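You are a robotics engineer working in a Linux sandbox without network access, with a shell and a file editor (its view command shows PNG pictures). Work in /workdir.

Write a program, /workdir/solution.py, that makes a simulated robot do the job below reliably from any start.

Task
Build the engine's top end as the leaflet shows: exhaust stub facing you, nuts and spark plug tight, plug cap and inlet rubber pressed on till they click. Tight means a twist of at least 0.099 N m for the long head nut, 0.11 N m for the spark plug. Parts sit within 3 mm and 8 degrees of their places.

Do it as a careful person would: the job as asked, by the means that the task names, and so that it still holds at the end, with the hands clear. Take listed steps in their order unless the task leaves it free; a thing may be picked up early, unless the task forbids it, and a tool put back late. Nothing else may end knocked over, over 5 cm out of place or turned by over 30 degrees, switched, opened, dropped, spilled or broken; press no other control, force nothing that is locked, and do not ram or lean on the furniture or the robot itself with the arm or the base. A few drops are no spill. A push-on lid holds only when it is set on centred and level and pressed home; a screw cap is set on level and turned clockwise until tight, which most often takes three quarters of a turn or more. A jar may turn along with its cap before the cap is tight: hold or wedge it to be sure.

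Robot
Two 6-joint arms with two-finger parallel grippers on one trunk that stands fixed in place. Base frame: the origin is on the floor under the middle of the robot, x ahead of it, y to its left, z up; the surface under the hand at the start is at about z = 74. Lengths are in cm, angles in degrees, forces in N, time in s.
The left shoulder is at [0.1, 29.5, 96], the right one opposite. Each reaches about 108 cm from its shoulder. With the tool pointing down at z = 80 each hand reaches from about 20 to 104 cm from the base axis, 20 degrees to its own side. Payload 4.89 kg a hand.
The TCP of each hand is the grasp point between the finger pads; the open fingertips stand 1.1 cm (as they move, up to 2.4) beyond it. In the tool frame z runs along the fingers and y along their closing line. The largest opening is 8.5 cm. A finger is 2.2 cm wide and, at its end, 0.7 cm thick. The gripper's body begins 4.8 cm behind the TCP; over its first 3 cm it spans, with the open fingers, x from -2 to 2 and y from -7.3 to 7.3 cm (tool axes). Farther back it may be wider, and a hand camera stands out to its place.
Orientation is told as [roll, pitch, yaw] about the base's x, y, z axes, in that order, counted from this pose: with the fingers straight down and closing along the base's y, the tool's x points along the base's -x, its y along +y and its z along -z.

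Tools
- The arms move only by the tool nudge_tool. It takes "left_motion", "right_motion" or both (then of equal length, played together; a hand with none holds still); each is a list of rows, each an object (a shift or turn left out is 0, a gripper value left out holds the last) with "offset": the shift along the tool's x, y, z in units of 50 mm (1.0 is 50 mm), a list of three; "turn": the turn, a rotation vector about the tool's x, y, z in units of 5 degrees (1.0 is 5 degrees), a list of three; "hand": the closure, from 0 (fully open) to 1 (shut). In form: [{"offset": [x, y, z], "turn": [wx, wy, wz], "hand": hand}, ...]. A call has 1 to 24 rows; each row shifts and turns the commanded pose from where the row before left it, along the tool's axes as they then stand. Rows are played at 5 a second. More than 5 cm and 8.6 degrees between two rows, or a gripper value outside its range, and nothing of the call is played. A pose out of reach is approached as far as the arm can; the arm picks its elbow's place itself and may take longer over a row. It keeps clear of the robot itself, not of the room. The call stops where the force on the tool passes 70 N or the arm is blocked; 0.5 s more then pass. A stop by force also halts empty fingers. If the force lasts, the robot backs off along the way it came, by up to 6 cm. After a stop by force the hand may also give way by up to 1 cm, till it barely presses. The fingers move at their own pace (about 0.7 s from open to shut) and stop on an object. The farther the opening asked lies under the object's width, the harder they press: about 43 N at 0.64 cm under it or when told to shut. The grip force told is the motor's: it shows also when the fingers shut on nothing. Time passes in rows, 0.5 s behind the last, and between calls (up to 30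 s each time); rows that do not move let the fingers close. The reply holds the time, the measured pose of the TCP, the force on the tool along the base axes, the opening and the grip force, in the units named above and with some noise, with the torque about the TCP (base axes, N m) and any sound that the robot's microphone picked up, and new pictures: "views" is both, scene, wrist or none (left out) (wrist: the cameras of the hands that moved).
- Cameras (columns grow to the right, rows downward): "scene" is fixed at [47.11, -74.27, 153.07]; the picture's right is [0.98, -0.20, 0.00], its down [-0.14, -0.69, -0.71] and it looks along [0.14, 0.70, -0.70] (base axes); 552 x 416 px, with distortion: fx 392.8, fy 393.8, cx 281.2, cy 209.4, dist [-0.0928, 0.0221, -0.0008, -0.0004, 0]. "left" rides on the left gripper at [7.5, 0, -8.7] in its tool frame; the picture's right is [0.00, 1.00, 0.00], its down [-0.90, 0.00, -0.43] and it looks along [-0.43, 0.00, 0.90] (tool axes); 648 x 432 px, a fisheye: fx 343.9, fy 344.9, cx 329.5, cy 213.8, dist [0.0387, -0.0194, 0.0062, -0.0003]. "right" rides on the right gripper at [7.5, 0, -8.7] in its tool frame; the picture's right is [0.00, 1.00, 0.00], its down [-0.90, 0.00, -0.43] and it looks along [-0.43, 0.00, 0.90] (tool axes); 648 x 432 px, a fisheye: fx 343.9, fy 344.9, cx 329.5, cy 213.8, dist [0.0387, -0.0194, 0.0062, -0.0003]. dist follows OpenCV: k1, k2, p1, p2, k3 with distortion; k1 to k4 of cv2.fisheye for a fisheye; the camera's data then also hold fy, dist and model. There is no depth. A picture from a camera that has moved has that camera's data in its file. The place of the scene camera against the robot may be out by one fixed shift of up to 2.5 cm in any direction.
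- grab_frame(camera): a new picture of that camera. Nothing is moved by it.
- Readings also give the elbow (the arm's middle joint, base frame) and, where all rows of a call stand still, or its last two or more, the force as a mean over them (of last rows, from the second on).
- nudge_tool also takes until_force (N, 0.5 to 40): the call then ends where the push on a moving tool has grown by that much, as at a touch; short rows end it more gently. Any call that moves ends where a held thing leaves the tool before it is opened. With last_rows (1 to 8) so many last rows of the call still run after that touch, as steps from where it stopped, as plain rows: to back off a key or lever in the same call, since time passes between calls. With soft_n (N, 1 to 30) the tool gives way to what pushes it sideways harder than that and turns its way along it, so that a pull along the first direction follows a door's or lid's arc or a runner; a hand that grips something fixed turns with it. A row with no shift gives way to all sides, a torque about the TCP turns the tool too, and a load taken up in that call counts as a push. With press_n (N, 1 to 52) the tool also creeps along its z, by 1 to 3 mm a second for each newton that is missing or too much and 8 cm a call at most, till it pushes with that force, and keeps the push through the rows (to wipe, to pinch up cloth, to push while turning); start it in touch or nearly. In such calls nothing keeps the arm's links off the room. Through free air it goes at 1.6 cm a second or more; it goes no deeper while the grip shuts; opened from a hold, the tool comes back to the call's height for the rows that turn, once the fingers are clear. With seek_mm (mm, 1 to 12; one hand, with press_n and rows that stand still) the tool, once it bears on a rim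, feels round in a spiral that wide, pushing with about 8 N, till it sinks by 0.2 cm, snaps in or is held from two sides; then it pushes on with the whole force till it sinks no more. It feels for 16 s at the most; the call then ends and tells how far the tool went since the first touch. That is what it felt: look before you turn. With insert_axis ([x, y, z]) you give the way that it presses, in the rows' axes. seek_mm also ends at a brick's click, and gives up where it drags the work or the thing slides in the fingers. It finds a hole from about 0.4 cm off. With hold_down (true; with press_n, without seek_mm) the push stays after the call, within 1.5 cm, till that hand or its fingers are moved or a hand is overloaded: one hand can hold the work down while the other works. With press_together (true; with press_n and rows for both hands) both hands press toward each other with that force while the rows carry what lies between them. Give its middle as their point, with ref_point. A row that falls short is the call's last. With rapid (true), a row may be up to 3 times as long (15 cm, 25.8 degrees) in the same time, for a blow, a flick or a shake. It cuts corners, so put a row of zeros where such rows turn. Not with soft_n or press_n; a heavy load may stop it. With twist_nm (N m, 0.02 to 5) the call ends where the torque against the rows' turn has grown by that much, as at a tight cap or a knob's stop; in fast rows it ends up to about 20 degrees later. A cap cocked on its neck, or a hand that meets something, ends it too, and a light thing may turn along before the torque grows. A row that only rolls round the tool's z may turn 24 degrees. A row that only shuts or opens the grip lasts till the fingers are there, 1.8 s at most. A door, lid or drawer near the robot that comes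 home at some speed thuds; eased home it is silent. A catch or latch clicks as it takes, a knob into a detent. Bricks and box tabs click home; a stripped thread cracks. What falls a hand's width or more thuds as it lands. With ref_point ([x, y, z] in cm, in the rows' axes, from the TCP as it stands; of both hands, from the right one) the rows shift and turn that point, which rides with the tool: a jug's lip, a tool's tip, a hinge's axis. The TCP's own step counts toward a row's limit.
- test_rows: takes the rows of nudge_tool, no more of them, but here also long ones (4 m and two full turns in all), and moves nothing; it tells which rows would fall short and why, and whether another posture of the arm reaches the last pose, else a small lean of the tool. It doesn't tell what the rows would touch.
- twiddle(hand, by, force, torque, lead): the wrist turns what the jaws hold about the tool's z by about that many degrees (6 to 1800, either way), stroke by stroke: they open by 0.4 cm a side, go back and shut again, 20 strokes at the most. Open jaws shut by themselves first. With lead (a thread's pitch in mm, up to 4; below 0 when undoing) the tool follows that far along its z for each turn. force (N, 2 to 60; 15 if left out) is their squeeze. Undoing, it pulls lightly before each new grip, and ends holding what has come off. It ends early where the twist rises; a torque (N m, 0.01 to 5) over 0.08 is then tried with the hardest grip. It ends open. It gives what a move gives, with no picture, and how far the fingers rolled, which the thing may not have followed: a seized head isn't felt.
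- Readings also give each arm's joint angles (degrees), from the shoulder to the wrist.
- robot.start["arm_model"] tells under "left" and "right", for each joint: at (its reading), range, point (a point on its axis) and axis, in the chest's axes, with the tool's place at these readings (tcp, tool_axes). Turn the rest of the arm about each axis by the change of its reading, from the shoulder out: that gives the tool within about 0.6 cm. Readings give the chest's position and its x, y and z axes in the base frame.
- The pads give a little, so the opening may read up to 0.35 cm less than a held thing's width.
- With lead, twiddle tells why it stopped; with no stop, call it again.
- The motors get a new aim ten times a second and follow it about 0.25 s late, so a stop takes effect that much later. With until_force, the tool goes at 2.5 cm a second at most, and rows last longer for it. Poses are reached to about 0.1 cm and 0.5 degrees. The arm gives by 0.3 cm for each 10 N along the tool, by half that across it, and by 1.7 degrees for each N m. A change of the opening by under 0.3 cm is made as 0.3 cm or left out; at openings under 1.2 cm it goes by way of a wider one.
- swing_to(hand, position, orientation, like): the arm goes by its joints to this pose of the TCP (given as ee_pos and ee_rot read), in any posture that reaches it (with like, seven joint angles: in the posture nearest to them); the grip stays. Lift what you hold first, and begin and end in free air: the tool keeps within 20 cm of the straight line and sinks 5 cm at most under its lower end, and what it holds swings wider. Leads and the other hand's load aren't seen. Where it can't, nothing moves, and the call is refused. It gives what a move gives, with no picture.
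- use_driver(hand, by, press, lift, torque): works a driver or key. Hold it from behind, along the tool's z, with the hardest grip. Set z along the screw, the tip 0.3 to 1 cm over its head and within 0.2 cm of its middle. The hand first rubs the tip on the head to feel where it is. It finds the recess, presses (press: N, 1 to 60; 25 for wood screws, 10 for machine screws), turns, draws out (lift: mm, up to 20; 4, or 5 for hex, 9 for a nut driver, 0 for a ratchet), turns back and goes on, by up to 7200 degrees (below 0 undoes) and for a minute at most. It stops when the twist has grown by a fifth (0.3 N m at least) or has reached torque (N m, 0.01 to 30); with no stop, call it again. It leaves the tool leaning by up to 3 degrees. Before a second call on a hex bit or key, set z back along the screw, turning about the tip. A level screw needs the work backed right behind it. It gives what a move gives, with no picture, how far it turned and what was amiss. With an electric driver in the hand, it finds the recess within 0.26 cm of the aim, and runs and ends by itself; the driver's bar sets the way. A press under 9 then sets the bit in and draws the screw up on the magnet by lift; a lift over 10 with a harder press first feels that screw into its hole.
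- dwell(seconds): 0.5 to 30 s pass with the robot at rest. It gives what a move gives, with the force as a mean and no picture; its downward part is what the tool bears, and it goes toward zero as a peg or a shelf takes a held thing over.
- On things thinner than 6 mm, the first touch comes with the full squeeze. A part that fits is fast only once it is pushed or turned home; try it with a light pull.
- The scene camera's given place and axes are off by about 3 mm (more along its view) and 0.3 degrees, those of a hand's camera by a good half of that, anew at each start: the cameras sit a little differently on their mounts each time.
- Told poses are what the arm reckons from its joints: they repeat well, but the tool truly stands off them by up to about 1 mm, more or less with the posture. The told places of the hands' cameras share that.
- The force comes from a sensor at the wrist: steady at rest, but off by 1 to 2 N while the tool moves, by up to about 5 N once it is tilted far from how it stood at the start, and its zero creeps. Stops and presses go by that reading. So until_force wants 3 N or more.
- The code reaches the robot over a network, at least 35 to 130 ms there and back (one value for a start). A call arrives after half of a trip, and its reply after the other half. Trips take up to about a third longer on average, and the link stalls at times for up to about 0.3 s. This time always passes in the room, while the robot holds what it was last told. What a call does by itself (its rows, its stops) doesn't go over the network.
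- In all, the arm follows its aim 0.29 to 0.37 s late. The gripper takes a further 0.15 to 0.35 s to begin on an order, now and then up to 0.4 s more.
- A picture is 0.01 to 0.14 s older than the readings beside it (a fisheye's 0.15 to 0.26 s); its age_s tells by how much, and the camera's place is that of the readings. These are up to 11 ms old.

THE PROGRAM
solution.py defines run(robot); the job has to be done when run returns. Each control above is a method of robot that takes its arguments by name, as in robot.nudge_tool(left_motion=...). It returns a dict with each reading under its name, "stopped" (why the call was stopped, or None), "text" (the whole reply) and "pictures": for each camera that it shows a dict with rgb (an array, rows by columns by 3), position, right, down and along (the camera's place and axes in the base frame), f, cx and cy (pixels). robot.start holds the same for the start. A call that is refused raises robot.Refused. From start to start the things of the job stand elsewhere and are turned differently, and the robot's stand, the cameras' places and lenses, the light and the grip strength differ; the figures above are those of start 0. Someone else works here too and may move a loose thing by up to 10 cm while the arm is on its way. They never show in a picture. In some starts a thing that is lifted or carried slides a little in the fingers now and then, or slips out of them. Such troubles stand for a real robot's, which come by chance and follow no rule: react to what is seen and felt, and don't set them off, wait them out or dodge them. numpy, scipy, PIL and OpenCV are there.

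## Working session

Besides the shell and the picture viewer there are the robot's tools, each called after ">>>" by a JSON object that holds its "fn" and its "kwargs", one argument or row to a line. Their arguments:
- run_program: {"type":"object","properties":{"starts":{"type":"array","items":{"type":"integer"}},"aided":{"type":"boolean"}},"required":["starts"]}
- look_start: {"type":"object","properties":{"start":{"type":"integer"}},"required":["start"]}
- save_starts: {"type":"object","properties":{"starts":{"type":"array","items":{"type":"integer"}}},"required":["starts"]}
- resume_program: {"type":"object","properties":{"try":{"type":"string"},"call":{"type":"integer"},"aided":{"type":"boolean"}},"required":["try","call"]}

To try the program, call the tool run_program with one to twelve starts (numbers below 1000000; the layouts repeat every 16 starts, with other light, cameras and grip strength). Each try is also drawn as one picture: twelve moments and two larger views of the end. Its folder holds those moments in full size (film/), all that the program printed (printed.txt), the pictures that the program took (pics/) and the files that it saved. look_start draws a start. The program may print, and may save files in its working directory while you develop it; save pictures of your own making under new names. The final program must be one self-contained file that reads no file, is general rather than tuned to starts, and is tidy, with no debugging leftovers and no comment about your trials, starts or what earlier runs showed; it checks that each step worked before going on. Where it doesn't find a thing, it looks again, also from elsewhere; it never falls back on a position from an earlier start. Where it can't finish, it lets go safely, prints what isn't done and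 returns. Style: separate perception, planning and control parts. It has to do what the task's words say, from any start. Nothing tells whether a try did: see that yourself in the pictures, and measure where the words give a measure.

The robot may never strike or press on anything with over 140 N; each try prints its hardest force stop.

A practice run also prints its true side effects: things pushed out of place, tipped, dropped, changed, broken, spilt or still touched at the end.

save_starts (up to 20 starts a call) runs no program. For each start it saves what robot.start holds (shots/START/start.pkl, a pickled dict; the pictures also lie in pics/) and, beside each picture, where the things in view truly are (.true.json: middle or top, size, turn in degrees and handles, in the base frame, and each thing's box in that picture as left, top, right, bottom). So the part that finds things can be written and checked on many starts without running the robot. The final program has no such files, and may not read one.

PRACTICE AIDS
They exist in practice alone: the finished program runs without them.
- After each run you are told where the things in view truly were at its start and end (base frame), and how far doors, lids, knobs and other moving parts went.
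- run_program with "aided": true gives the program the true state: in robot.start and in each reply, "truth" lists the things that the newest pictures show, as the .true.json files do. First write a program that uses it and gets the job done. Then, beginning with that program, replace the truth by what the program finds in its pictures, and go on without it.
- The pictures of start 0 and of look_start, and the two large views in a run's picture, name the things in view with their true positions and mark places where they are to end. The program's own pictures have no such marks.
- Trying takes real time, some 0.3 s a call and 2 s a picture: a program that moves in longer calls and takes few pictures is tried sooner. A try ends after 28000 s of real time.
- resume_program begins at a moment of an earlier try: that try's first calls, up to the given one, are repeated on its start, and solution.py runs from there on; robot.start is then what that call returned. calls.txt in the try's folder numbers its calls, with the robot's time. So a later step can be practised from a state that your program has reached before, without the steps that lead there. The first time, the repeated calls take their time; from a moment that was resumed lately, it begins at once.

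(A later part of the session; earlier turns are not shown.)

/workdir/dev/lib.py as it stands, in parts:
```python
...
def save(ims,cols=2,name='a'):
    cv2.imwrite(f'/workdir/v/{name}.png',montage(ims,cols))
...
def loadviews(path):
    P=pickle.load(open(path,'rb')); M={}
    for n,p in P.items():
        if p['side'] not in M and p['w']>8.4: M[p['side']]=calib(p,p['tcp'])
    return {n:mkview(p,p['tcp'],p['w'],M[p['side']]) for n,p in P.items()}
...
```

View /workdir/start0/pics/000_scene.png

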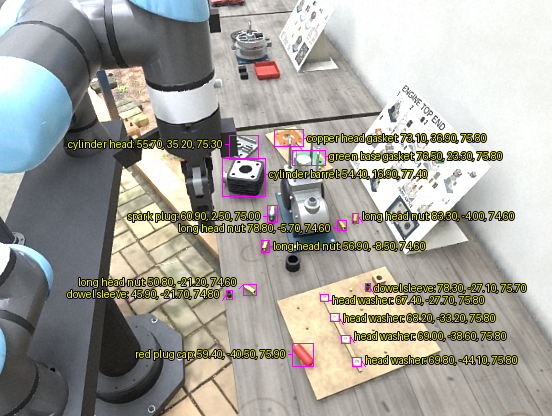

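```bash
cd /workdir && cat solution.py && cat dev/base0.py && cat mont.py && cat dev/m_eng.py dev/m_parts3.py && python3 -c "
import pickle
d=pickle.load(open('shots/0/start.pkl','rb'))
print(d.keys())
import json
print(json.dumps(d['arm_model'],indent=None))
print(d['text'])
"
```

```text
import math, pickle, time
import numpy as np, cv2
from scipy.spatial.transform import Rotation as Rot

DOWN = np.diag([-1.0, 1.0, -1.0])
def rot_from_rpy(rpy):
    return Rot.from_euler('xyz', rpy, degrees=True).as_matrix() @ DOWN
def rpy_from_rot(R):
    return Rot.from_matrix(R @ DOWN).as_euler('xyz', degrees=True)

def unproject(pic, uv):
    uv = np.asarray(uv, float).reshape(-1, 1, 2)
    K = np.array([[pic['f'], 0, pic['cx']], [0, pic['fy'], pic['cy']], [0, 0, 1]])
    d = np.asarray(pic['dist'], float)
    n = cv2.fisheye.undistortPoints(uv, K, d) if pic['model'] == 'fisheye' else cv2.undistortPoints(uv, K, d)
    n = n.reshape(-1, 2)
    r = n[:, :1] * np.asarray(pic['right']) + n[:, 1:] * np.asarray(pic['down']) + np.asarray(pic['along'])
    return r / np.linalg.norm(r, axis=1, keepdims=True)
def on_plane(pic, uv, z):
    r = unproject(pic, uv); p = np.asarray(pic['position'])
    return p + r * ((z - p[2]) / r[:, 2:])

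class Arm:
    def __init__(self, robot, side):
        self.robot, self.side = robot, side
        self.take(robot.start)
    def take(self, r):
        self.last = r
        self.p = np.array(r[self.side + '_ee_pos'], float)
        self.R = rot_from_rpy(r[self.side + '_ee_rot'])
        self.w = r[self.side + '_width']
        self.F = np.array(r[self.side + '_contact_force'], float)
        return r
    def rows(self, p, R, step=4.0, turn=8.0, hand=None):
        rv = Rot.from_matrix(self.R.T @ R).as_rotvec()
        n = max(1, math.ceil(np.linalg.norm(p - self.p) / step), math.ceil(np.degrees(np.linalg.norm(rv)) / turn))
        out = []
        for k in range(n):
            Rk = self.R @ Rot.from_rotvec(rv * k / n).as_matrix()
            row = dict(offset=list(Rk.T @ (p - self.p) / n / 5), turn=list(np.degrees(rv) / n / 5))
            if hand is not None: row['hand'] = hand
            out.append(row)
        return out
    def go(self, p, R=None, step=4.0, turn=8.0, hand=None, **kw):
        rows = self.rows(np.array(p, float), self.R if R is None else R, step, turn, hand)
        for i in range(0, len(rows), 24):
            r = self.take(self.robot.nudge_tool(**{self.side + '_motion': rows[i:i + 24]}, **kw))
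            if r['stopped']: print('STOPPED', r['stopped']); break
        return r
    def shot(self):
        return self.robot.grab_frame(camera=self.side)['pictures'][self.side]

def run(robot):
    L, Rr = Arm(robot, 'left'), Arm(robot, 'right')
    pics = {}
    def sync(r): L.take(r); Rr.take(r)
    def at(arm, name, p, rpy, **kw):
        r = arm.go(p, rot_from_rpy(rpy), **kw); sync(r)
        if 'out of reach' in r['text']: print(name, 'UNREACH')
        if name:
            sync(robot.dwell(seconds=0.5))
            pic = arm.shot(); pic['tcp'] = arm.p.copy(); pic['R'] = arm.R.copy(); pic['w'] = arm.w; pic['side'] = arm.side
            pics[name] = pic
            print(name, p, rpy, arm.p, rpy_from_rot(arm.R).round(2))
    at(Rr, None, [50, -45, 112], [0, 0, 0])
    # engine from above, 4 yaws
    at(L, None, [68, 5, 110], [0, 0, 0])
    for i, (p, yaw) in enumerate((([69, 5, 103], 0), ([72, 9, 103], -45), ([72, 9, 103], -90), ([73, 5, 103], -160), ([70, 0, 103], 60))):
        at(L, f'eng{i}', p, [0, 0, yaw])
    at(L, 'eng5', [68, -5, 103], [0, 0, 0])
    at(L, 'eng6', [58, 5, 104], [0, -30, 0])
    at(L, 'eng7', [58, 5, 95], [0, -35, 0])
    at(L, 'eng8', [58, -5, 93], [0, -20, 0])
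    at(L, None, [55, 15, 100], [0, 0, 0])
    at(L, 'bar0', [54, 17, 87], [0, 0, 0])
    at(L, 'bar1', [54, 20, 87], [0, 0, -70])
    at(L, 'bar2', [48, 15, 86], [0, -20, 15])
    at(L, None, [53, 33, 90], [0, 0, 0])
    at(L, 'head0', [54, 35, 82], [0, 0, 0])
    at(L, 'head1', [55, 35, 82], [0, 0, -44])
    at(L, 'head2', [56, 35, 82], [0, 0, -134])
    at(L, 'head3', [52, 38, 82], [0, -20, -44])
    at(L, 'cop0', [72, 37, 81], [0, 0, 0])
    at(L, 'cop1', [72, 37, 81], [0, 0, -76])
    at(L, 'grn1', [75, 26, 83], [0, 0, -76])
    at(L, 'grn0', [74, 26, 83], [0, 0, -20])
    at(L, 'grn2', [68, 29, 82], [0, -25, 0])
    at(L, None, [55, 45, 105], [0, 0, 0])
    # right
    at(Rr, 'cap0', [59, -40.5, 82], [0, 0, 0])
    at(Rr, 'cap1', [59, -40.5, 82], [0, 0, 43])
    at(Rr, 'cap2', [59, -40.5, 82], [0, 0, -47])
    at(Rr, 'cap3', [59, -40.5, 82], [0, 0, -137])
    at(Rr, 'wash0', [68, -33, 80], [0, 0, 8])
    at(Rr, 'wash1', [68, -33, 80], [0, 0, 98])
    at(Rr, 'wash2', [66, -33, 80], [0, -25, 8])
    at(Rr, 'dow0', [78, -27, 81], [0, 0, 0])
    at(Rr, 'dow1', [78, -27, 81], [0, 0, 70])
    at(Rr, 'dow2', [75, -27, 82], [0, 0, 0])
    at(Rr, 'nut0', [51, -21, 80], [0, 0, 0])
    at(Rr, 'nut1', [51, -21, 80], [0, 0, -52])
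    at(Rr, 'nut2', [51, -21, 80], [0, 0, 38])
    at(Rr, None, [58, -15, 84], [0, 0, 0])
    at(Rr, 'rub0', [61, -14, 82], [0, 0, 0])
    at(Rr, 'rub1', [61, -14, 82], [0, 0, 70])
    at(Rr, None, [55, -8, 86], [0, 0, 0])
    at(Rr, 'plug0', [58, 2, 81], [0, -10, 0])
    at(Rr, 'plug1', [56, 0, 81], [0, 0, 60])
    at(Rr, None, [54, -10, 90], [0, 0, 0])
    # gripper tests over a free spot
    at(Rr, None, [55, -55, 80], [0, 0, 0])
    for h in (0, 0.25, 0.5, 0.7, 0.8, 0.9, 1.0):
        r = robot.nudge_tool(right_motion=[dict(hand=h)]); sync(r)
        at(Rr, f'grip{h}', [55, -55, 78.5], [0, 0, 0])
        r = robot.nudge_tool(right_motion=[dict(offset=[0, 0, 0.04])] * 24, until_force=4); sync(r)
        print('hand', h, 'w', Rr.w, Rr.p, Rr.F, r['stopped'], r['time'])
        r = robot.dwell(seconds=0.5); sync(r)
        print('   ', Rr.p, Rr.F)
        at(Rr, None, [55, -55, 78.5], [0, 0, 0])
        print('   ', Rr.p, Rr.F)
    print(r['text'], list(r))
    pickle.dump(pics, open('pics.pkl', 'wb'))
import math, pickle, time
import numpy as np, cv2
from scipy.spatial.transform import Rotation as Rot

DOWN = np.diag([-1.0, 1.0, -1.0])
def rot_from_rpy(rpy):
    return Rot.from_euler('xyz', rpy, degrees=True).as_matrix() @ DOWN
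def rpy_from_rot(R):
    return Rot.from_matrix(R @ DOWN).as_euler('xyz', degrees=True)

def unproject(pic, uv):
    uv = np.asarray(uv, float).reshape(-1, 1, 2)
    K = np.array([[pic['f'], 0, pic['cx']], [0, pic['fy'], pic['cy']], [0, 0, 1]])
    d = np.asarray(pic['dist'], float)
    n = cv2.fisheye.undistortPoints(uv, K, d) if pic['model'] == 'fisheye' else cv2.undistortPoints(uv, K, d)
    n = n.reshape(-1, 2)
    r = n[:, :1] * np.asarray(pic['right']) + n[:, 1:] * np.asarray(pic['down']) + np.asarray(pic['along'])
    return r / np.linalg.norm(r, axis=1, keepdims=True)
def on_plane(pic, uv, z):
    r = unproject(pic, uv); p = np.asarray(pic['position'])
    return p + r * ((z - p[2]) / r[:, 2:])

class Arm:
    def __init__(self, robot, side):
        self.robot, self.side = robot, side
        self.take(robot.start)
    def take(self, r):
        self.last = r
        self.p = np.array(r[self.side + '_ee_pos'], float)
        self.R = rot_from_rpy(r[self.side + '_ee_rot'])
        self.w = r[self.side + '_width']
        self.F = np.array(r[self.side + '_contact_force'], float)
        return r
    def rows(self, p, R, step=4.0, turn=8.0, hand=None):
        rv = Rot.from_matrix(self.R.T @ R).as_rotvec()
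        n = max(1, math.ceil(np.linalg.norm(p - self.p) / step), math.ceil(np.degrees(np.linalg.norm(rv)) / turn))
        out = []
        for k in range(n):
            Rk = self.R @ Rot.from_rotvec(rv * k / n).as_matrix()
            row = dict(offset=list(Rk.T @ (p - self.p) / n / 5), turn=list(np.degrees(rv) / n / 5))
            if hand is not None: row['hand'] = hand
            out.append(row)
        return out
    def go(self, p, R=None, step=4.0, turn=8.0, hand=None, **kw):
        rows = self.rows(np.array(p, float), self.R if R is None else R, step, turn, hand)
        for i in range(0, len(rows), 24):
            r = self.take(self.robot.nudge_tool(**{self.side + '_motion': rows[i:i + 24]}, **kw))
            if r['stopped']: print('STOPPED', r['stopped']); break
        return r
    def shot(self):
        return self.robot.grab_frame(camera=self.side)['pictures'][self.side]
import sys, numpy as np, cv2
def montage(ims, cols):
    h=max(i.shape[0] for i in ims); w=max(i.shape[1] for i in ims)
    rows=(len(ims)+cols-1)//cols
    out=np.zeros((rows*h,cols*w,3),np.uint8)
    for k,i in enumerate(ims):
        r,c=divmod(k,cols); out[r*h:r*h+i.shape[0],c*w:c*w+i.shape[1]]=i
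    return out
if __name__=='__main__':
    cv2.imwrite(sys.argv[1], montage([cv2.imread(f) for f in sys.argv[3:]], int(sys.argv[2])))
exec(open('dev/lib.py').read())
V=loadviews('runs/004_start0/pics.pkl')
def along_x(y,z): return pose((0,y,z))@turn(Y,90)
def make(pitch,rs,top,tr,tl,deck,side,rad,rp,hp,sy,sr,sz,sh,fr,fz,px,py0,py1,pz,cr,cz,cx,br,bx,r2,z2,x2,y2,cb):
    P=[Prism(rounded_square(side,rad),deck-0.6,deck,edges='t'),Prism(circle(rp),deck,hp,edges='ts'),
       Prism(circle(sr,0,sy),fz,sz,edges='ts'),Mark(circle(sh,0,sy),sz),Prism(circle(fr,0,sy),fz-1.2,fz,edges='t'),
       Prism(rectangle(-px,px,py0,py1),0,pz,edges='t'),Prism(rectangle(-4.1,4.1,-4.1,4.1),8,deck-0.6,edges=''),
       Prism(circle(cr),-cx,cx,place=along_x(0,cz),edges='s'),Prism(circle(br),-bx,bx,place=along_x(0,cz),edges='tb',tone=-1),
       Prism(circle(r2),-x2,x2,place=along_x(y2,z2),edges='tbs')]
    for a in (-1,1):
        for b in (-1,1):
            P+=[Prism(circle(rs,a*pitch,b*pitch,16),deck,top-tl,edges='s'),Prism(circle(rs,a*pitch,b*pitch,16),top-tl,top,taper=tr/rs,edges='ts')]
        P.append(Mark(circle(cb,a*pitch,-a*pitch),deck))
    return Shape(P)
q=dict(pitch=2.9,rs=.37,top=23.4,tr=.27,tl=.3,deck=13.3,side=8.9,rad=1.0,rp=1.85,hp=18,sy=-9.8,sr=1.05,sz=12.7,sh=.85,fr=2.0,fz=11.2,px=6.2,py0=-14.3,py1=7.9,pz=.8,cr=5.4,cz=7,cx=4,br=4.4,bx=4.8,r2=4.2,z2=6,x2=3.5,y2=-9,cb=.62)
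views=[V[n] for n in ('eng0','eng1','eng2','eng3','eng4','bar1','bar2','rub0','rub1','plug0','plug1')]
p=shift(69.5,2.85,74)
for k in range(2): q,p,f=fitdims(make,q,views,p,[1,1,0,0,0,3],reach=(6,5,4,3,2,1.5) if k==0 else (3,3,2,2,1.5,1.5))
save([drawfit(f,p,2.5)[i] for i in (0,3,5,7,8,10)],3)
exec(open('dev/lib.py').read())
V=loadviews('runs/004_start0/pics.pkl')
ims=[]
def vs(*n): return [V[k] for k in n]
def board(x0,x1,w,h,rl,rw,rh,bx,by,bs,bh,hr,px,qx,ph,pr,cx,cy,ch,cr):
    P=[Prism(rectangle(x0,x1,-w,w),0,h,edges='t'),Prism(rectangle(-rw,rw,-rl,rl),h,rh,edges='t'),Prism(rectangle(bx-bs,bx+bs,by-bs,by+bs),h,bh,edges='ts'),Mark(circle(hr,bx,by),bh)]
    P+=[Prism(circle(pr,px,y,12),h,ph,edges='ts') for y in (-8.25,-2.75,2.75,8.25)]+[Prism(circle(pr,qx,y,12),h,ph,edges='ts') for y in (2.75,8.25)]+[Prism(circle(cr,cx,cy,12),h,ch,edges='ts')]
    return Shape(P)
q,p,f=fitdims(board,dict(x0=-10.5,x1=17.5,w=12,h=.9,rl=10.2,rw=.35,rh=1.7,bx=14.5,by=8.25,bs=1.25,bh=2.5,hr=.75,px=7,qx=-6.5,ph=1.7,pr=.28,cx=14.5,cy=1.75,ch=1.7,cr=.4),vs('dow0','dow1','dow2','wash0','wash1','wash2','cap0','cap1','cap3'),upright((68.6,-35.85,74),8),[1,1,0,0,0,5],reach=(8,6,4,2,1.5,1.5)); ims+=drawfit(f,p,1.5)[:1]
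def rack(x,y0,y1,h,rx,rw,r0,r1,rh): return Shape([Prism(rectangle(-x,x,y0,y1),0,h,edges='t')]+[Prism(rectangle(s*rx-rw,s*rx+rw,r0,r1),h,rh,edges='t') for s in (-1,1)])
q,p,f=fitdims(rack,dict(x=6,y0=-13.5,y1=13.5,h=.9,rx=1.5,rw=.35,r0=-12.5,r1=12.5,rh=1.7),vs('cop0','cop1','grn0','grn1','grn2','eng0'),upright((74.8,30.04,74),13.75),[0,0,0,0,0,0],reach=(15,10,6,3,1.5,1.5)); ims+=drawfit(f,p,1.5)[2:3]
def plug(rt,lt,rc,lc,lh,ri,li,rn): return Shape([Prism(circle(.5),0,.3,taper=rt/.5,edges='bs'),Prism(circle(rt),.3,lt,edges='s'),Prism(circle(rc),lt,lc,edges='bs'),Prism(hexagon(2.1),lc,lh),Prism(circle(ri),lh,li,edges='ts',tone=1),Prism(circle(rn),li,5.9,edges='ts')],0.1)
q,p,f=fitdims(plug,dict(rt=.65,lt=1.2,rc=1,lc=1.7,lh=2.7,ri=.6,li=5.3,rn=.2),vs('plug0','plug1','eng0','bar1','bar2','rub0'),upright((60.9,2.5,75.05),75)@turn(Y,90)@shift(z=-2.95),[1,1,.3,10,10,15]); ims+=drawfit(f,p,5)[:1]
save(ims,3)
print(tri([(V['eng2'],(150,417)),(V['eng1'],(132,269))]), V['eng0'].on_level([647-206,431-143],74.2),V['eng0'].on_level([647-437,431-137],74.2))
P=pickle.load(open('runs/003_start0/pics.pkl','rb'))
vv=[View(p,pose(p['position'],told_axes(p)),np.eye(4),8.5) for p in P]
print('top right',tri([(vv[0],(495,123)),(vv[2],(589,143)),(vv[3],(562,140)),(vv[4],(547,111))]),'top left',tri([(vv[0],(132,126)),(vv[1],(177,136)),(vv[2],(27,150))]))
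print('bottom',vv[0].on_level([647-161,431-365],74.1),vv[0].on_level([647-477,431-356],74.1))
dict_keys(['stopped', 'text', 'time', 'left_ee_pos', 'left_ee_rot', 'left_contact_force', 'left_wrist_torque', 'left_width', 'left_grasp_force', 'left_joint angles', 'left_elbow', 'right_ee_pos', 'right_ee_rot', 'right_contact_force', 'right_wrist_torque', 'right_width', 'right_grasp_force', 'right_joint angles', 'right_elbow', 'chest position', 'chest axes', 'pictures', 'arm_model'])
{"left": {"at": [25.57, 3.25, 0.0, 83.38, 86.77, 90.0, 25.42], "range": [[-170.0, 170.0], [-95.0, 112.0], [0.0, 0.0], [2.0, 164.0], [-66.0, 273.0], [-170.0, 170.0], [-175.0, 175.0]], "point": [[6.0, 42.0, 0.0], [0.04, 29.55, 0.0], [0.04, 29.55, 0.0], [7.87, 40.33, 42.43], [43.17, 23.44, 44.74], [37.69, 11.98, 44.74], [46.73, 7.66, 34.76]], "axis": [[0.0, 0.0, -1.0], [0.4316, 0.9021, 0.0], [0.0, 0.0, 0.0], [0.4316, 0.9021, 0.0], [-0.4316, -0.9021, 0.0], [0.902, -0.4316, 0.0025], [-0.0022, 0.0011, 1.0]], "slides": [false, false, false, false, false, false, false], "tcp": [46.76, 7.64, 20.56], "tool_axes": [[-1.0, 0.0026, -0.0022], [0.0026, 1.0, -0.0011], [0.0022, -0.0011, -1.0]]}, "right": {"at": [-6.59, -15.29, 0.0, 100.5, 85.29, 90.02, -6.6], "range": [[-170.0, 170.0], [-95.0, 112.0], [0.0, 0.0], [2.0, 164.0], [-66.0, 273.0], [-170.0, 170.0], [-175.0, 175.0]], "point": [[6.0, -42.0, 0.0], [7.58, -28.29, 0.0], [7.58, -28.29, 0.0], [-5.05, -40.02, 41.0], [33.76, -44.5, 44.27], [35.21, -31.89, 44.27], [45.16, -33.04, 34.28]], "axis": [[0.0, 0.0, 1.0], [0.1148, 0.9934, 0.0], [0.0, 0.0, 0.0], [0.1148, 0.9934, 0.0], [-0.1148, -0.9934, 0.0], [-0.9934, 0.1148, -0.0014], [0.0014, -0.0005, -1.0]], "slides": [false, false, false, false, false, false, false], "tcp": [45.18, -33.05, 20.08], "tool_axes": [[-1.0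, -0.0001, -0.0014], [-0.0001, 1.0, -0.0005], [0.0014, -0.0005, -1.0]]}}
time: 0.0
left_ee_pos: [46.76, 7.66, 116.58]
left_ee_rot: [-0.1, -0.1, -0.1]
left_contact_force: [0.0, 0.0, 0.0]
left_wrist_torque: [0.0, 0.0, 0.0]
left_width: 8.53
left_grasp_force: 0.2
left_joint angles: [25.6, 3.2, 0.0, 83.4, 86.8, 90.0, 25.4]
left_elbow: [7.9, 40.3, 138.4]
right_ee_pos: [45.18, -33.05, 116.08]
right_ee_rot: [0.0, -0.1, 0.0]
right_contact_force: [0.0, 0.0, 0.0]
right_wrist_torque: [0.0, 0.0, 0.0]
right_width: 8.53
right_grasp_force: 0.1
right_joint angles: [-6.6, -15.3, 0.0, 100.5, 85.3, 90.0, -6.6]
right_elbow: [-4.99, -40.01, 137.0]
chest position: [0.01, 0.0, 96.0]
chest axes: [[1.0, 0.0, 0.0], [0.0, 1.0, 0.0], [0.0, 0.0, 1.0]]
```

```bash
cd /workdir && python3 -c "
exec(open('dev/lib.py').read())
V=loadviews('runs/004_start0/pics.pkl')
print(list(V))
ims=[np.ascontiguousarray(V[n].rgb[::-1,::-1,::-1].astype(np.uint8)) for n in ('eng0','bar1','grn0','wash0')]
save(ims,2)
"; cat shots/*/start.pkl >/dev/null; python3 -c "
import pickle
for s in range(16):
    d=pickle.load(open(f'/workdir/shots/{s}/start.pkl','rb'))
    print(s,d['chest position'],d['left_ee_pos'],d['right_ee_pos'],d['left_joint angles'],d['right_joint angles'])
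"
```

```text
['eng0', 'eng1', 'eng2', 'eng3', 'eng4', 'eng5', 'eng6', 'eng7', 'eng8', 'bar0', 'bar1', 'bar2', 'head0', 'head1', 'head2', 'head3', 'cop0', 'cop1', 'grn1', 'grn0', 'grn2', 'cap0', 'cap1', 'cap2', 'cap3', 'wash0', 'wash1', 'wash2', 'dow0', 'dow1', 'dow2', 'nut0', 'nut1', 'nut2', 'rub0', 'rub1', 'plug0', 'plug1', 'grip0', 'grip0.25', 'grip0.5', 'grip0.7', 'grip0.8', 'grip0.9', 'grip1.0']
0 [0.01, 0.0, 96.0] [46.76, 7.66, 116.58] [45.18, -33.05, 116.08] [25.6, 3.2, 0.0, 83.4, 86.8, 90.0, 25.4] [-6.6, -15.3, 0.0, 100.5, 85.3, 90.0, -6.6]
1 [-0.01, 0.01, 96.02] [54.54, 12.93, 115.27] [49.17, -26.94, 117.28] [17.2, 7.8, 0.0, 80.2, 88.0, 90.0, 17.2] [2.2, -7.2, 0.0, 92.4, 85.2, 90.0, 2.2]
2 [-0.01, -0.01, 96.0] [46.6, 8.75, 118.81] [43.58, -35.23, 119.22] [24.5, 2.4, 0.0, 81.0, 83.4, 89.9, 24.4] [-10.4, -17.6, 0.0, 97.4, 79.9, 89.9, -10.3]
3 [0.0, 0.01, 95.99] [52.6, 19.41, 116.43] [47.39, -29.99, 114.5] [10.9, 1.2, 0.0, 85.7, 86.9, 90.0, 10.9] [-1.9, -11.1, 0.0, 99.7, 88.5, 90.0, -1.9]
4 [-0.01, -0.0, 95.99] [45.64, 12.89, 119.32] [60.65, -40.38, 109.53] [20.5, -2.1, 0.0, 84.7, 82.6, 90.0, 20.5] [-12.5, 5.5, 0.0, 91.2, 96.6, 90.0, -12.5]
5 [0.02, -0.01, 96.0] [52.32, 19.98, 114.38] [61.78, -31.24, 112.21] [10.3, 0.5, 0.0, 89.4, 89.8, 90.0, 10.2] [-2.7, 8.1, 0.0, 84.3, 92.5, 90.0, -2.7]
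6 [-0.01, -0.01, 95.99] [54.01, 15.19, 115.73] [61.46, -31.03, 115.75] [15.1, 5.6, 0.0, 82.0, 87.7, 90.0, 15.1] [-2.5, 7.8, 0.0, 79.5, 87.3, 90.0, -2.5]
7 [0.0, -0.01, 95.99] [45.69, 12.69, 117.68] [50.98, -23.31, 117.34] [20.7, -2.1, 0.0, 87.1, 85.0, 90.0, 20.7] [6.6, -3.0, 0.0, 88.5, 85.5, 90.0, 6.6]
8 [0.01, 0.01, 95.98] [54.24, 14.09, 115.27] [49.72, -25.87, 111.09] [16.1, 6.6, 0.0, 81.6, 88.2, 90.0, 16.0] [3.5, -6.1, 0.0, 100.4, 94.4, 90.0, 3.6]
9 [0.01, -0.01, 95.99] [55.2, 9.77, 112.96] [65.65, -39.88, 109.0] [20.1, 10.9, 0.0, 79.9, 90.8, 90.0, 20.0] [-10.9, 12.5, 0.0, 83.8, 96.3, 90.1, -10.9]
10 [0.01, 0.02, 96.01] [54.56, 12.84, 113.65] [50.23, -24.91, 115.93] [17.3, 7.9, 0.0, 82.5, 90.4, 90.0, 17.3] [4.7, -5.0, 0.0, 92.4, 87.4, 90.0, 4.7]
11 [-0.01, 0.01, 96.0] [53.49, 16.55, 109.26] [56.75, -27.26, 111.08] [13.7, 4.5, 0.0, 92.8, 97.2, 89.9, 13.8] [1.5, 2.8, 0.0, 91.9, 94.6, 89.9, 1.5]
12 [0.01, -0.01, 96.0] [58.48, 15.72, 111.55] [64.06, -31.28, 112.12] [13.4, 10.8, 0.0, 82.1, 92.9, 90.0, 13.3] [-2.6, 11.3, 0.0, 80.7, 92.0, 90.0, -2.6]
13 [-0.01, 0.01, 96.02] [52.84, 18.53, 112.0] [56.64, -38.53, 109.81] [11.8, 2.1, 0.0, 91.3, 93.3, 90.0, 11.7] [-11.3, 0.0, 0.0, 96.6, 96.7, 90.1, -11.3]
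14 [0.0, -0.03, 96.0] [61.01, 12.56, 108.94] [61.06, -42.9, 112.33] [15.7, 16.3, 0.0, 79.1, 95.4, 90.0, 15.7] [-15.0, 5.7, 0.0, 86.8, 92.6, 90.0, -15.1]
15 [-0.01, -0.01, 96.01] [52.82, 18.74, 117.65] [57.02, -26.75, 114.19] [11.5, 2.0, 0.0, 83.1, 85.1, 89.9, 11.5] [2.1, 3.2, 0.0, 86.9, 90.1, 90.0, 2.1]
```

View /workdir/v/a.png

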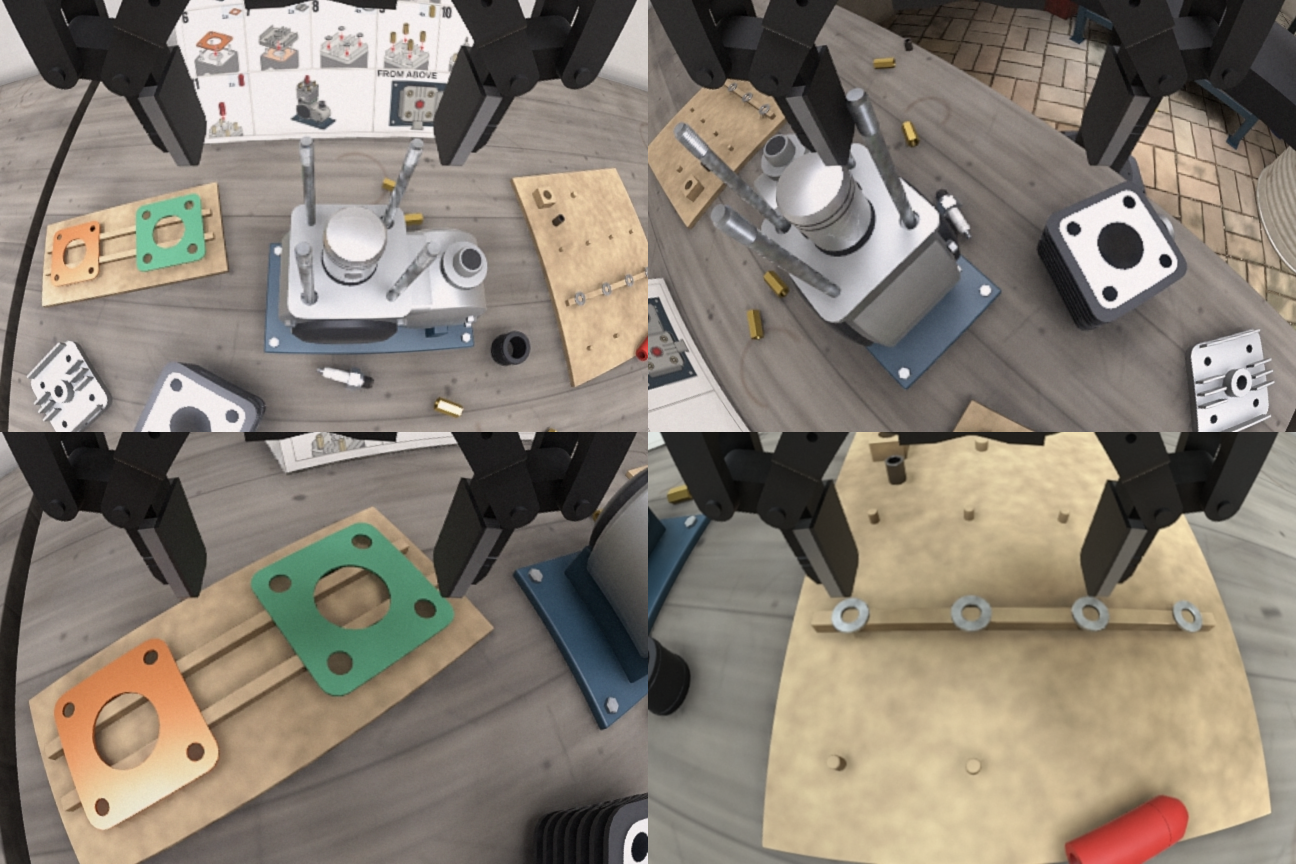

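```bash
cd /workdir && cat dev/m_parts.py dev/m_parts2.py | cut -c1-420; python3 - <<'E'
import json
t=json.load(open('/workdir/shots/0/pics/000_scene.true.json')) if __import__('os').path.exists('/workdir/shots/0/pics/000_scene.true.json') else None
print(t if t is None else json.dumps(t)[:2600])
E
ls shots/0 shots/0/pics
```

```text
exec(open('dev/lib.py').read())
V=loadviews('runs/004_start0/pics.pkl')
ims=[]
Q=[(a*2.9,b*2.9) for a in (-1,1) for b in (-1,1)]
def vs(*n): return [V[k] for k in n]
def head(side,rad,h,hole,br,bh,ph,fh,fo,fl,fi,fx0,fx1,ft):
    P=[Prism(rounded_square(side,rad),0,h),Prism(circle(br),h,bh,edges='ts'),Mark(circle(ph),bh)]+[Mark(circle(hole,*c),h) for c in Q]
    for s in (-1,1):
        P.append(Prism(rectangle(-fl,fl,s*fo-ft,s*fo+ft),h,fh,edges='ts'))
        for y in (-fi,0,fi): P.append(Prism(rectangle(*sorted((s*fx0,s*fx1)),y-ft,y+ft),h,fh,edges='ts'))
    return Shape(P)
q,p,f=fitdims(head,dict(side=9.6,rad=1.4,h=1.0,hole=.45,br=1.3,bh=2.4,ph=.7,fh=2.5,fo=4.55,fl=3.6,fi=1.2,fx0=2,fx1=4.7,ft=.12),vs('head0','head1','head2','head3'),upright((55.7,35.2,74),136),[1,1,0,0,0,5],reach=(5,4,3,2,1.5,1.5))
ims+=drawfit(f,p,2.5)[:2]
def gasket(side,rad,bore,hole,z): return Shape([Prism(rounded_square(side,rad),z-.2,z,edges='t'),Mark(circle(bore),z,0)]+[Mark(circle(hole,*c),z,0) for c in Q])
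q,p,f=fitdims(gasket,dict(side=8.8,rad=1,bore=2.2,hole=.68,z=1.9),vs('grn0','grn1','grn2','cop0'),upright((76.5,23.3,74),-76),[1,1,0,0,0,5],reach=(5,4,3,2,1.5,1.5)); ims+=drawfit(f,p,3)[:1]
q,p,f=fitdims(gasket,dict(side=8.0,rad=1,bore=2.0,hole=.5,z=1.9),vs('grn0','cop1','grn2','cop0'),upright((73.1,36.9,74),-76),[1,1,0,0,0,5],reach=(5,4,3,2,1.5,1.5)); ims+=drawfit(f,p,3)[1:2]
def barrel(side,rad,top,bore,hole,fs,fr,fz,sr,sl,sz):
    return Shape([Prism(rounded_square(side,rad),fz,top,edges='t',tone=1),Prism(rounded_square(fs,fr),0.2,fz,edges='t'),Mark(circle(bore),top)]+[Mark(circle(hole,*c),top) for c in Q]+[Prism(circle(sr),sl-.5,sl,place=shift(z=sz)@turn(Y,-90))])
q,p,f=fitdims(barrel,dict(side=8.0,rad=1,top=6.8,bore=2.0,hole=.65,fs=9.6,fr=1.4,fz=6.4,sr=1.6,sl=7.3,sz=2.6),vs('bar1','bar2','eng2','eng4','head0','head1','head3'),upright((54.9,18.05,74),67),[1,1,0,0,0,5],reach=(6,4,3,2,1.5,1.5)); d=drawfit(f,p,3); ims+=[d[1],d[4]]
def tube(ro,ri,h): return Shape([Prism(circle(ro),0,h,tone=-1),Mark(circle(ri),h)],0.1)
q,p,f=fitdims(tube,dict(ro=.6,ri=.45,h=1.6),vs('dow0','dow1','dow2'),upright((78.3,-27.1,74.9)),[1,1,0.2,0,0,0]); ims+=drawfit(f,p,8)[:1]
q,p,f=fitdims(tube,dict(ro=.6,ri=.45,h=1.6),vs('nut0','nut1','nut2'),upright((45.9,-21.7,74)),[1,1,0.2,0,0,0]); ims+=drawfit(f,p,8)[:1]
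c=tri([(V['rub0'],(363,165)),(V['rub1'],(369,220))]); print(c)
q,p,f=fitdims(tube,dict(ro=1.65,ri=1.1,h=3),vs('rub0','rub1','nut1','nut0'),upright((c[0],c[1],74)),[1,1,0.2,0,0,0],reach=(6,4,3,2,1.5,1.5)); ims+=drawfit(f,p,6)[:3]
def washer(ro,ri,z): return Shape([Prism(circle(ro),z-.2,z,edges='t'),Mark(circle(ri),z,0)],0.1)
q,p,f=fitdims(washer,dict(ro=.85,ri=.45,z=1.9),vs('wash0','wash1','wash2','dow2'),upright((68.2,-33.2,74)),[1,1,0,0,0,0]); ims+=drawfit(f,p,9)[1:2]
save(ims,4)
exec(open('dev/lib.py').read())
V=loadviews('runs/004_start0/pics.pkl')
ims=[]
Q=[(a*2.9,b*2.9) for a in (-1,1) for b in (-1,1)]
def vs(*n): return [V[k] for k in n]
def barrel(side,rad,top,bore,hole,fs,fr,fz,sr,sl,sz,s2,sw):
    st=shift(z=sz)@turn(Y,-90)
    return Shape([Prism(rounded_square(side,rad),fz,top,edges='t',tone=1),Prism(rounded_square(fs,fr),0.2,fz,edges='t'),Mark(circle(bore),top)]+[Mark(circle(hole,*c),top) for c in Q]+[Prism(circle(sr),sl-sw,sl,place=st),Prism(circle(s2),4.8,sl-sw,place=st,edges='s')])
q,p,f=fitdims(barrel,dict(side=8.0,rad=1,top=6.8,bore=2.0,hole=.65,fs=9.6,fr=1.4,fz=6.4,sr=1.6,sl=7.3,sz=3,s2=1.4,sw=.5),vs('bar1','bar2','eng2','eng4','head0','head1','head3'),upright((55.55,16.41,74),-23),[1,1,0,0,0,5],reach=(6,4,3,2,1.5,1.5)); d=drawfit(f,p,3); ims+=[d[1],d[4],d[5]]
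def lying(c,yaw): return upright(c,yaw)@turn(Y,90)
def cap(r,l,h,t,ri): return Shape([Prism(circle(r),0,h,edges='bs',tone=1),Prism(circle(r),h,l,taper=t/r,edges='ts',tone=1),Mark(circle(ri),0,facing=-1)],0.1)
q,p,f=fitdims(cap,dict(r=1.05,l=4.8,h=4.1,t=.55,ri=.6),vs('cap0','cap1','cap2','cap3','wash1','wash2'),lying((59.4,-40.5,75.95),-47-10)@shift(z=-2.4),[1,1,.3,10,10,15],reach=(12,8,4,3,1.5,1.5),tint=(1,-.5,-.5)); ims+=drawfit(f,p,5)[1:3]
def nut(af,l,ri): return Shape([Prism(hexagon(af),0,l,tone=1),Mark(circle(ri),0,0,facing=-1),Mark(circle(ri),l,0)],0.1)
q,p,f=fitdims(nut,dict(af=1.3,l=2.8,ri=.4),vs('nut0','nut1','nut2'),lying((50.8,-21.2,74.65),128)@shift(z=-1.4),[1,1,.3,10,10,15],reach=(8,5,4,3,1.5,1.5),tint=(.5,.5,-1)); ims+=drawfit(f,p,7)[:2]
ims+=[overlay(V[n],[],9,centre=(60.9,2.5,75),half=np.array([60,35]),gamma=0.7) for n in ('plug0',)]
ims+=[overlay(V[n],[],7,centre=(60.9,2.5,75),half=np.array([45,50]),gamma=0.7) for n in ('plug1',)]
save(ims,3)
save([ortho(V['plug0'],upright((60.9,2.5,75.05),-15),3.5,0.008,0.5,0.7),ortho(V['eng0'],upright((60.9,2.5,75.05),-15),3.5,0.008,0.5,0.7),ortho(V['dow2'],upright((68.6,-35.9,74.9),8),18,0.04),ortho(V['wash0'],upright((68.6,-35.9,74.9),8),18,0.04)],2,'b')
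{"time_s": 0.0, "things": [{"name": "green base gasket", "centre": [76.5, 23.3, 75.8], "size": [8.8, 8.8, 0.2], "yaw": -76.0, "tilt": 0, "foot_top_z": [75.7, 75.9], "box": [292, 150, 325, 165]}, {"name": "copper head gasket", "centre": [73.1, 36.9, 75.8], "size": [8.0, 8.0, 0.2], "yaw": -76.0, "tilt": 0, "foot_top_z": [75.7, 75.9], "box": [274, 129, 303, 146]}, {"name": "cylinder barrel", "centre": [54.4, 16.9, 77.4], "size": [9.6, 12.1, 6.8], "yaw": -113.0, "tilt": 0, "foot_top_z": [74.0, 80.8], "box": [222, 158, 265, 196]}, {"name": "cylinder head", "centre": [55.7, 35.2, 75.3], "size": [9.6, 9.6, 2.6], "yaw": 46.0, "tilt": 0, "foot_top_z": [74.0, 76.6], "box": [229, 135, 258, 159]}, {"name": "dowel sleeve", "centre": [78.3, -27.1, 75.7], "size": [1.2, 1.2, 1.6], "yaw": 19.0, "tilt": 0, "foot_top_z": [74.9, 76.5], "box": [365, 283, 370, 291]}, {"name": "dowel sleeve", "centre": [45.9, -21.7, 74.8], "size": [1.2, 1.2, 1.6], "yaw": 155.0, "tilt": 0, "foot_top_z": [74.0, 75.6], "box": [226, 290, 232, 299]}, {"name": "head washer", "centre": [67.4, -27.7, 75.8], "size": [1.8, 1.6, 0.2], "yaw": -82.0, "tilt": 0, "foot_top_z": [75.7, 75.9], "box": [320, 294, 328, 301]}, {"name": "head washer", "centre": [68.2, -33.2, 75.8], "size": [1.8, 1.6, 0.2], "yaw": -82.0, "tilt": 0, "foot_top_z": [75.7, 75.9], "box": [330, 313, 339, 321]}, {"name": "head washer", "centre": [69.0, -38.6, 75.8], "size": [1.8, 1.6, 0.2], "yaw": -82.0, "tilt": 0, "foot_top_z": [75.7, 75.9], "box": [341, 335, 350, 343]}, {"name": "head washer", "centre": [69.8, -44.1, 75.8], "size": [1.8, 1.6, 0.2], "yaw": -82.0, "tilt": 0, "foot_top_z": [75.7, 75.9], "box": [352, 357, 361, 366]}, {"name": "long head nut", "centre": [50.8, -21.2, 74.6], "size": [1.3, 1.5, 2.8], "yaw": 38.0, "tilt": 90, "foot_top_z": [74.0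, 75.3], "box": [243, 284, 256, 295]}, {"name": "long head nut", "centre": [78.8, -5.7, 74.6], "size": [1.3, 1.5, 2.8], "yaw": -177.0, "tilt": 90, "foot_top_z": [74.0, 75.3], "box": [337, 220, 346, 230]}, {"name": "long head nut", "centre": [56.9, -8.5, 74.6], "size": [1.3, 1.5, 2.8], "yaw": 151.0, "tilt": 90, "foot_top_z": [74.0, 75.3], "box": [261, 240, 269, 252]}, {"name": "long head nut", "centre": [83.3, -4.0, 74.6], "size": [1.3, 1.5, 2.8], "yaw": 151.0, "tilt": 90, "foot_top_z": [74.0, 75.3], "box": [352, 213, 358, 223]}, {"name": "spark plug", "centre": [60.9, 2.5, 75.0], "size": [2.1, 2.4, 5.9], "yaw": 165.0, "tilt": 90, "foot_top_z": [73.5, 76.6], "box": [267, 205, 277, 222]}, {"name": "red plug cap", "centre": [59.4, -40.5, 75.9], "size": [2.1, 2.1, 4.8], "yaw": -47.0, "tilt": 9
shots/0:
pics
start.pkl

shots/0/pics:
000_left.json
000_left.png
000_left.true.json
000_right.json
000_right.png
000_right.true.json
000_scene.json
000_scene.png
000_scene.true.json
```

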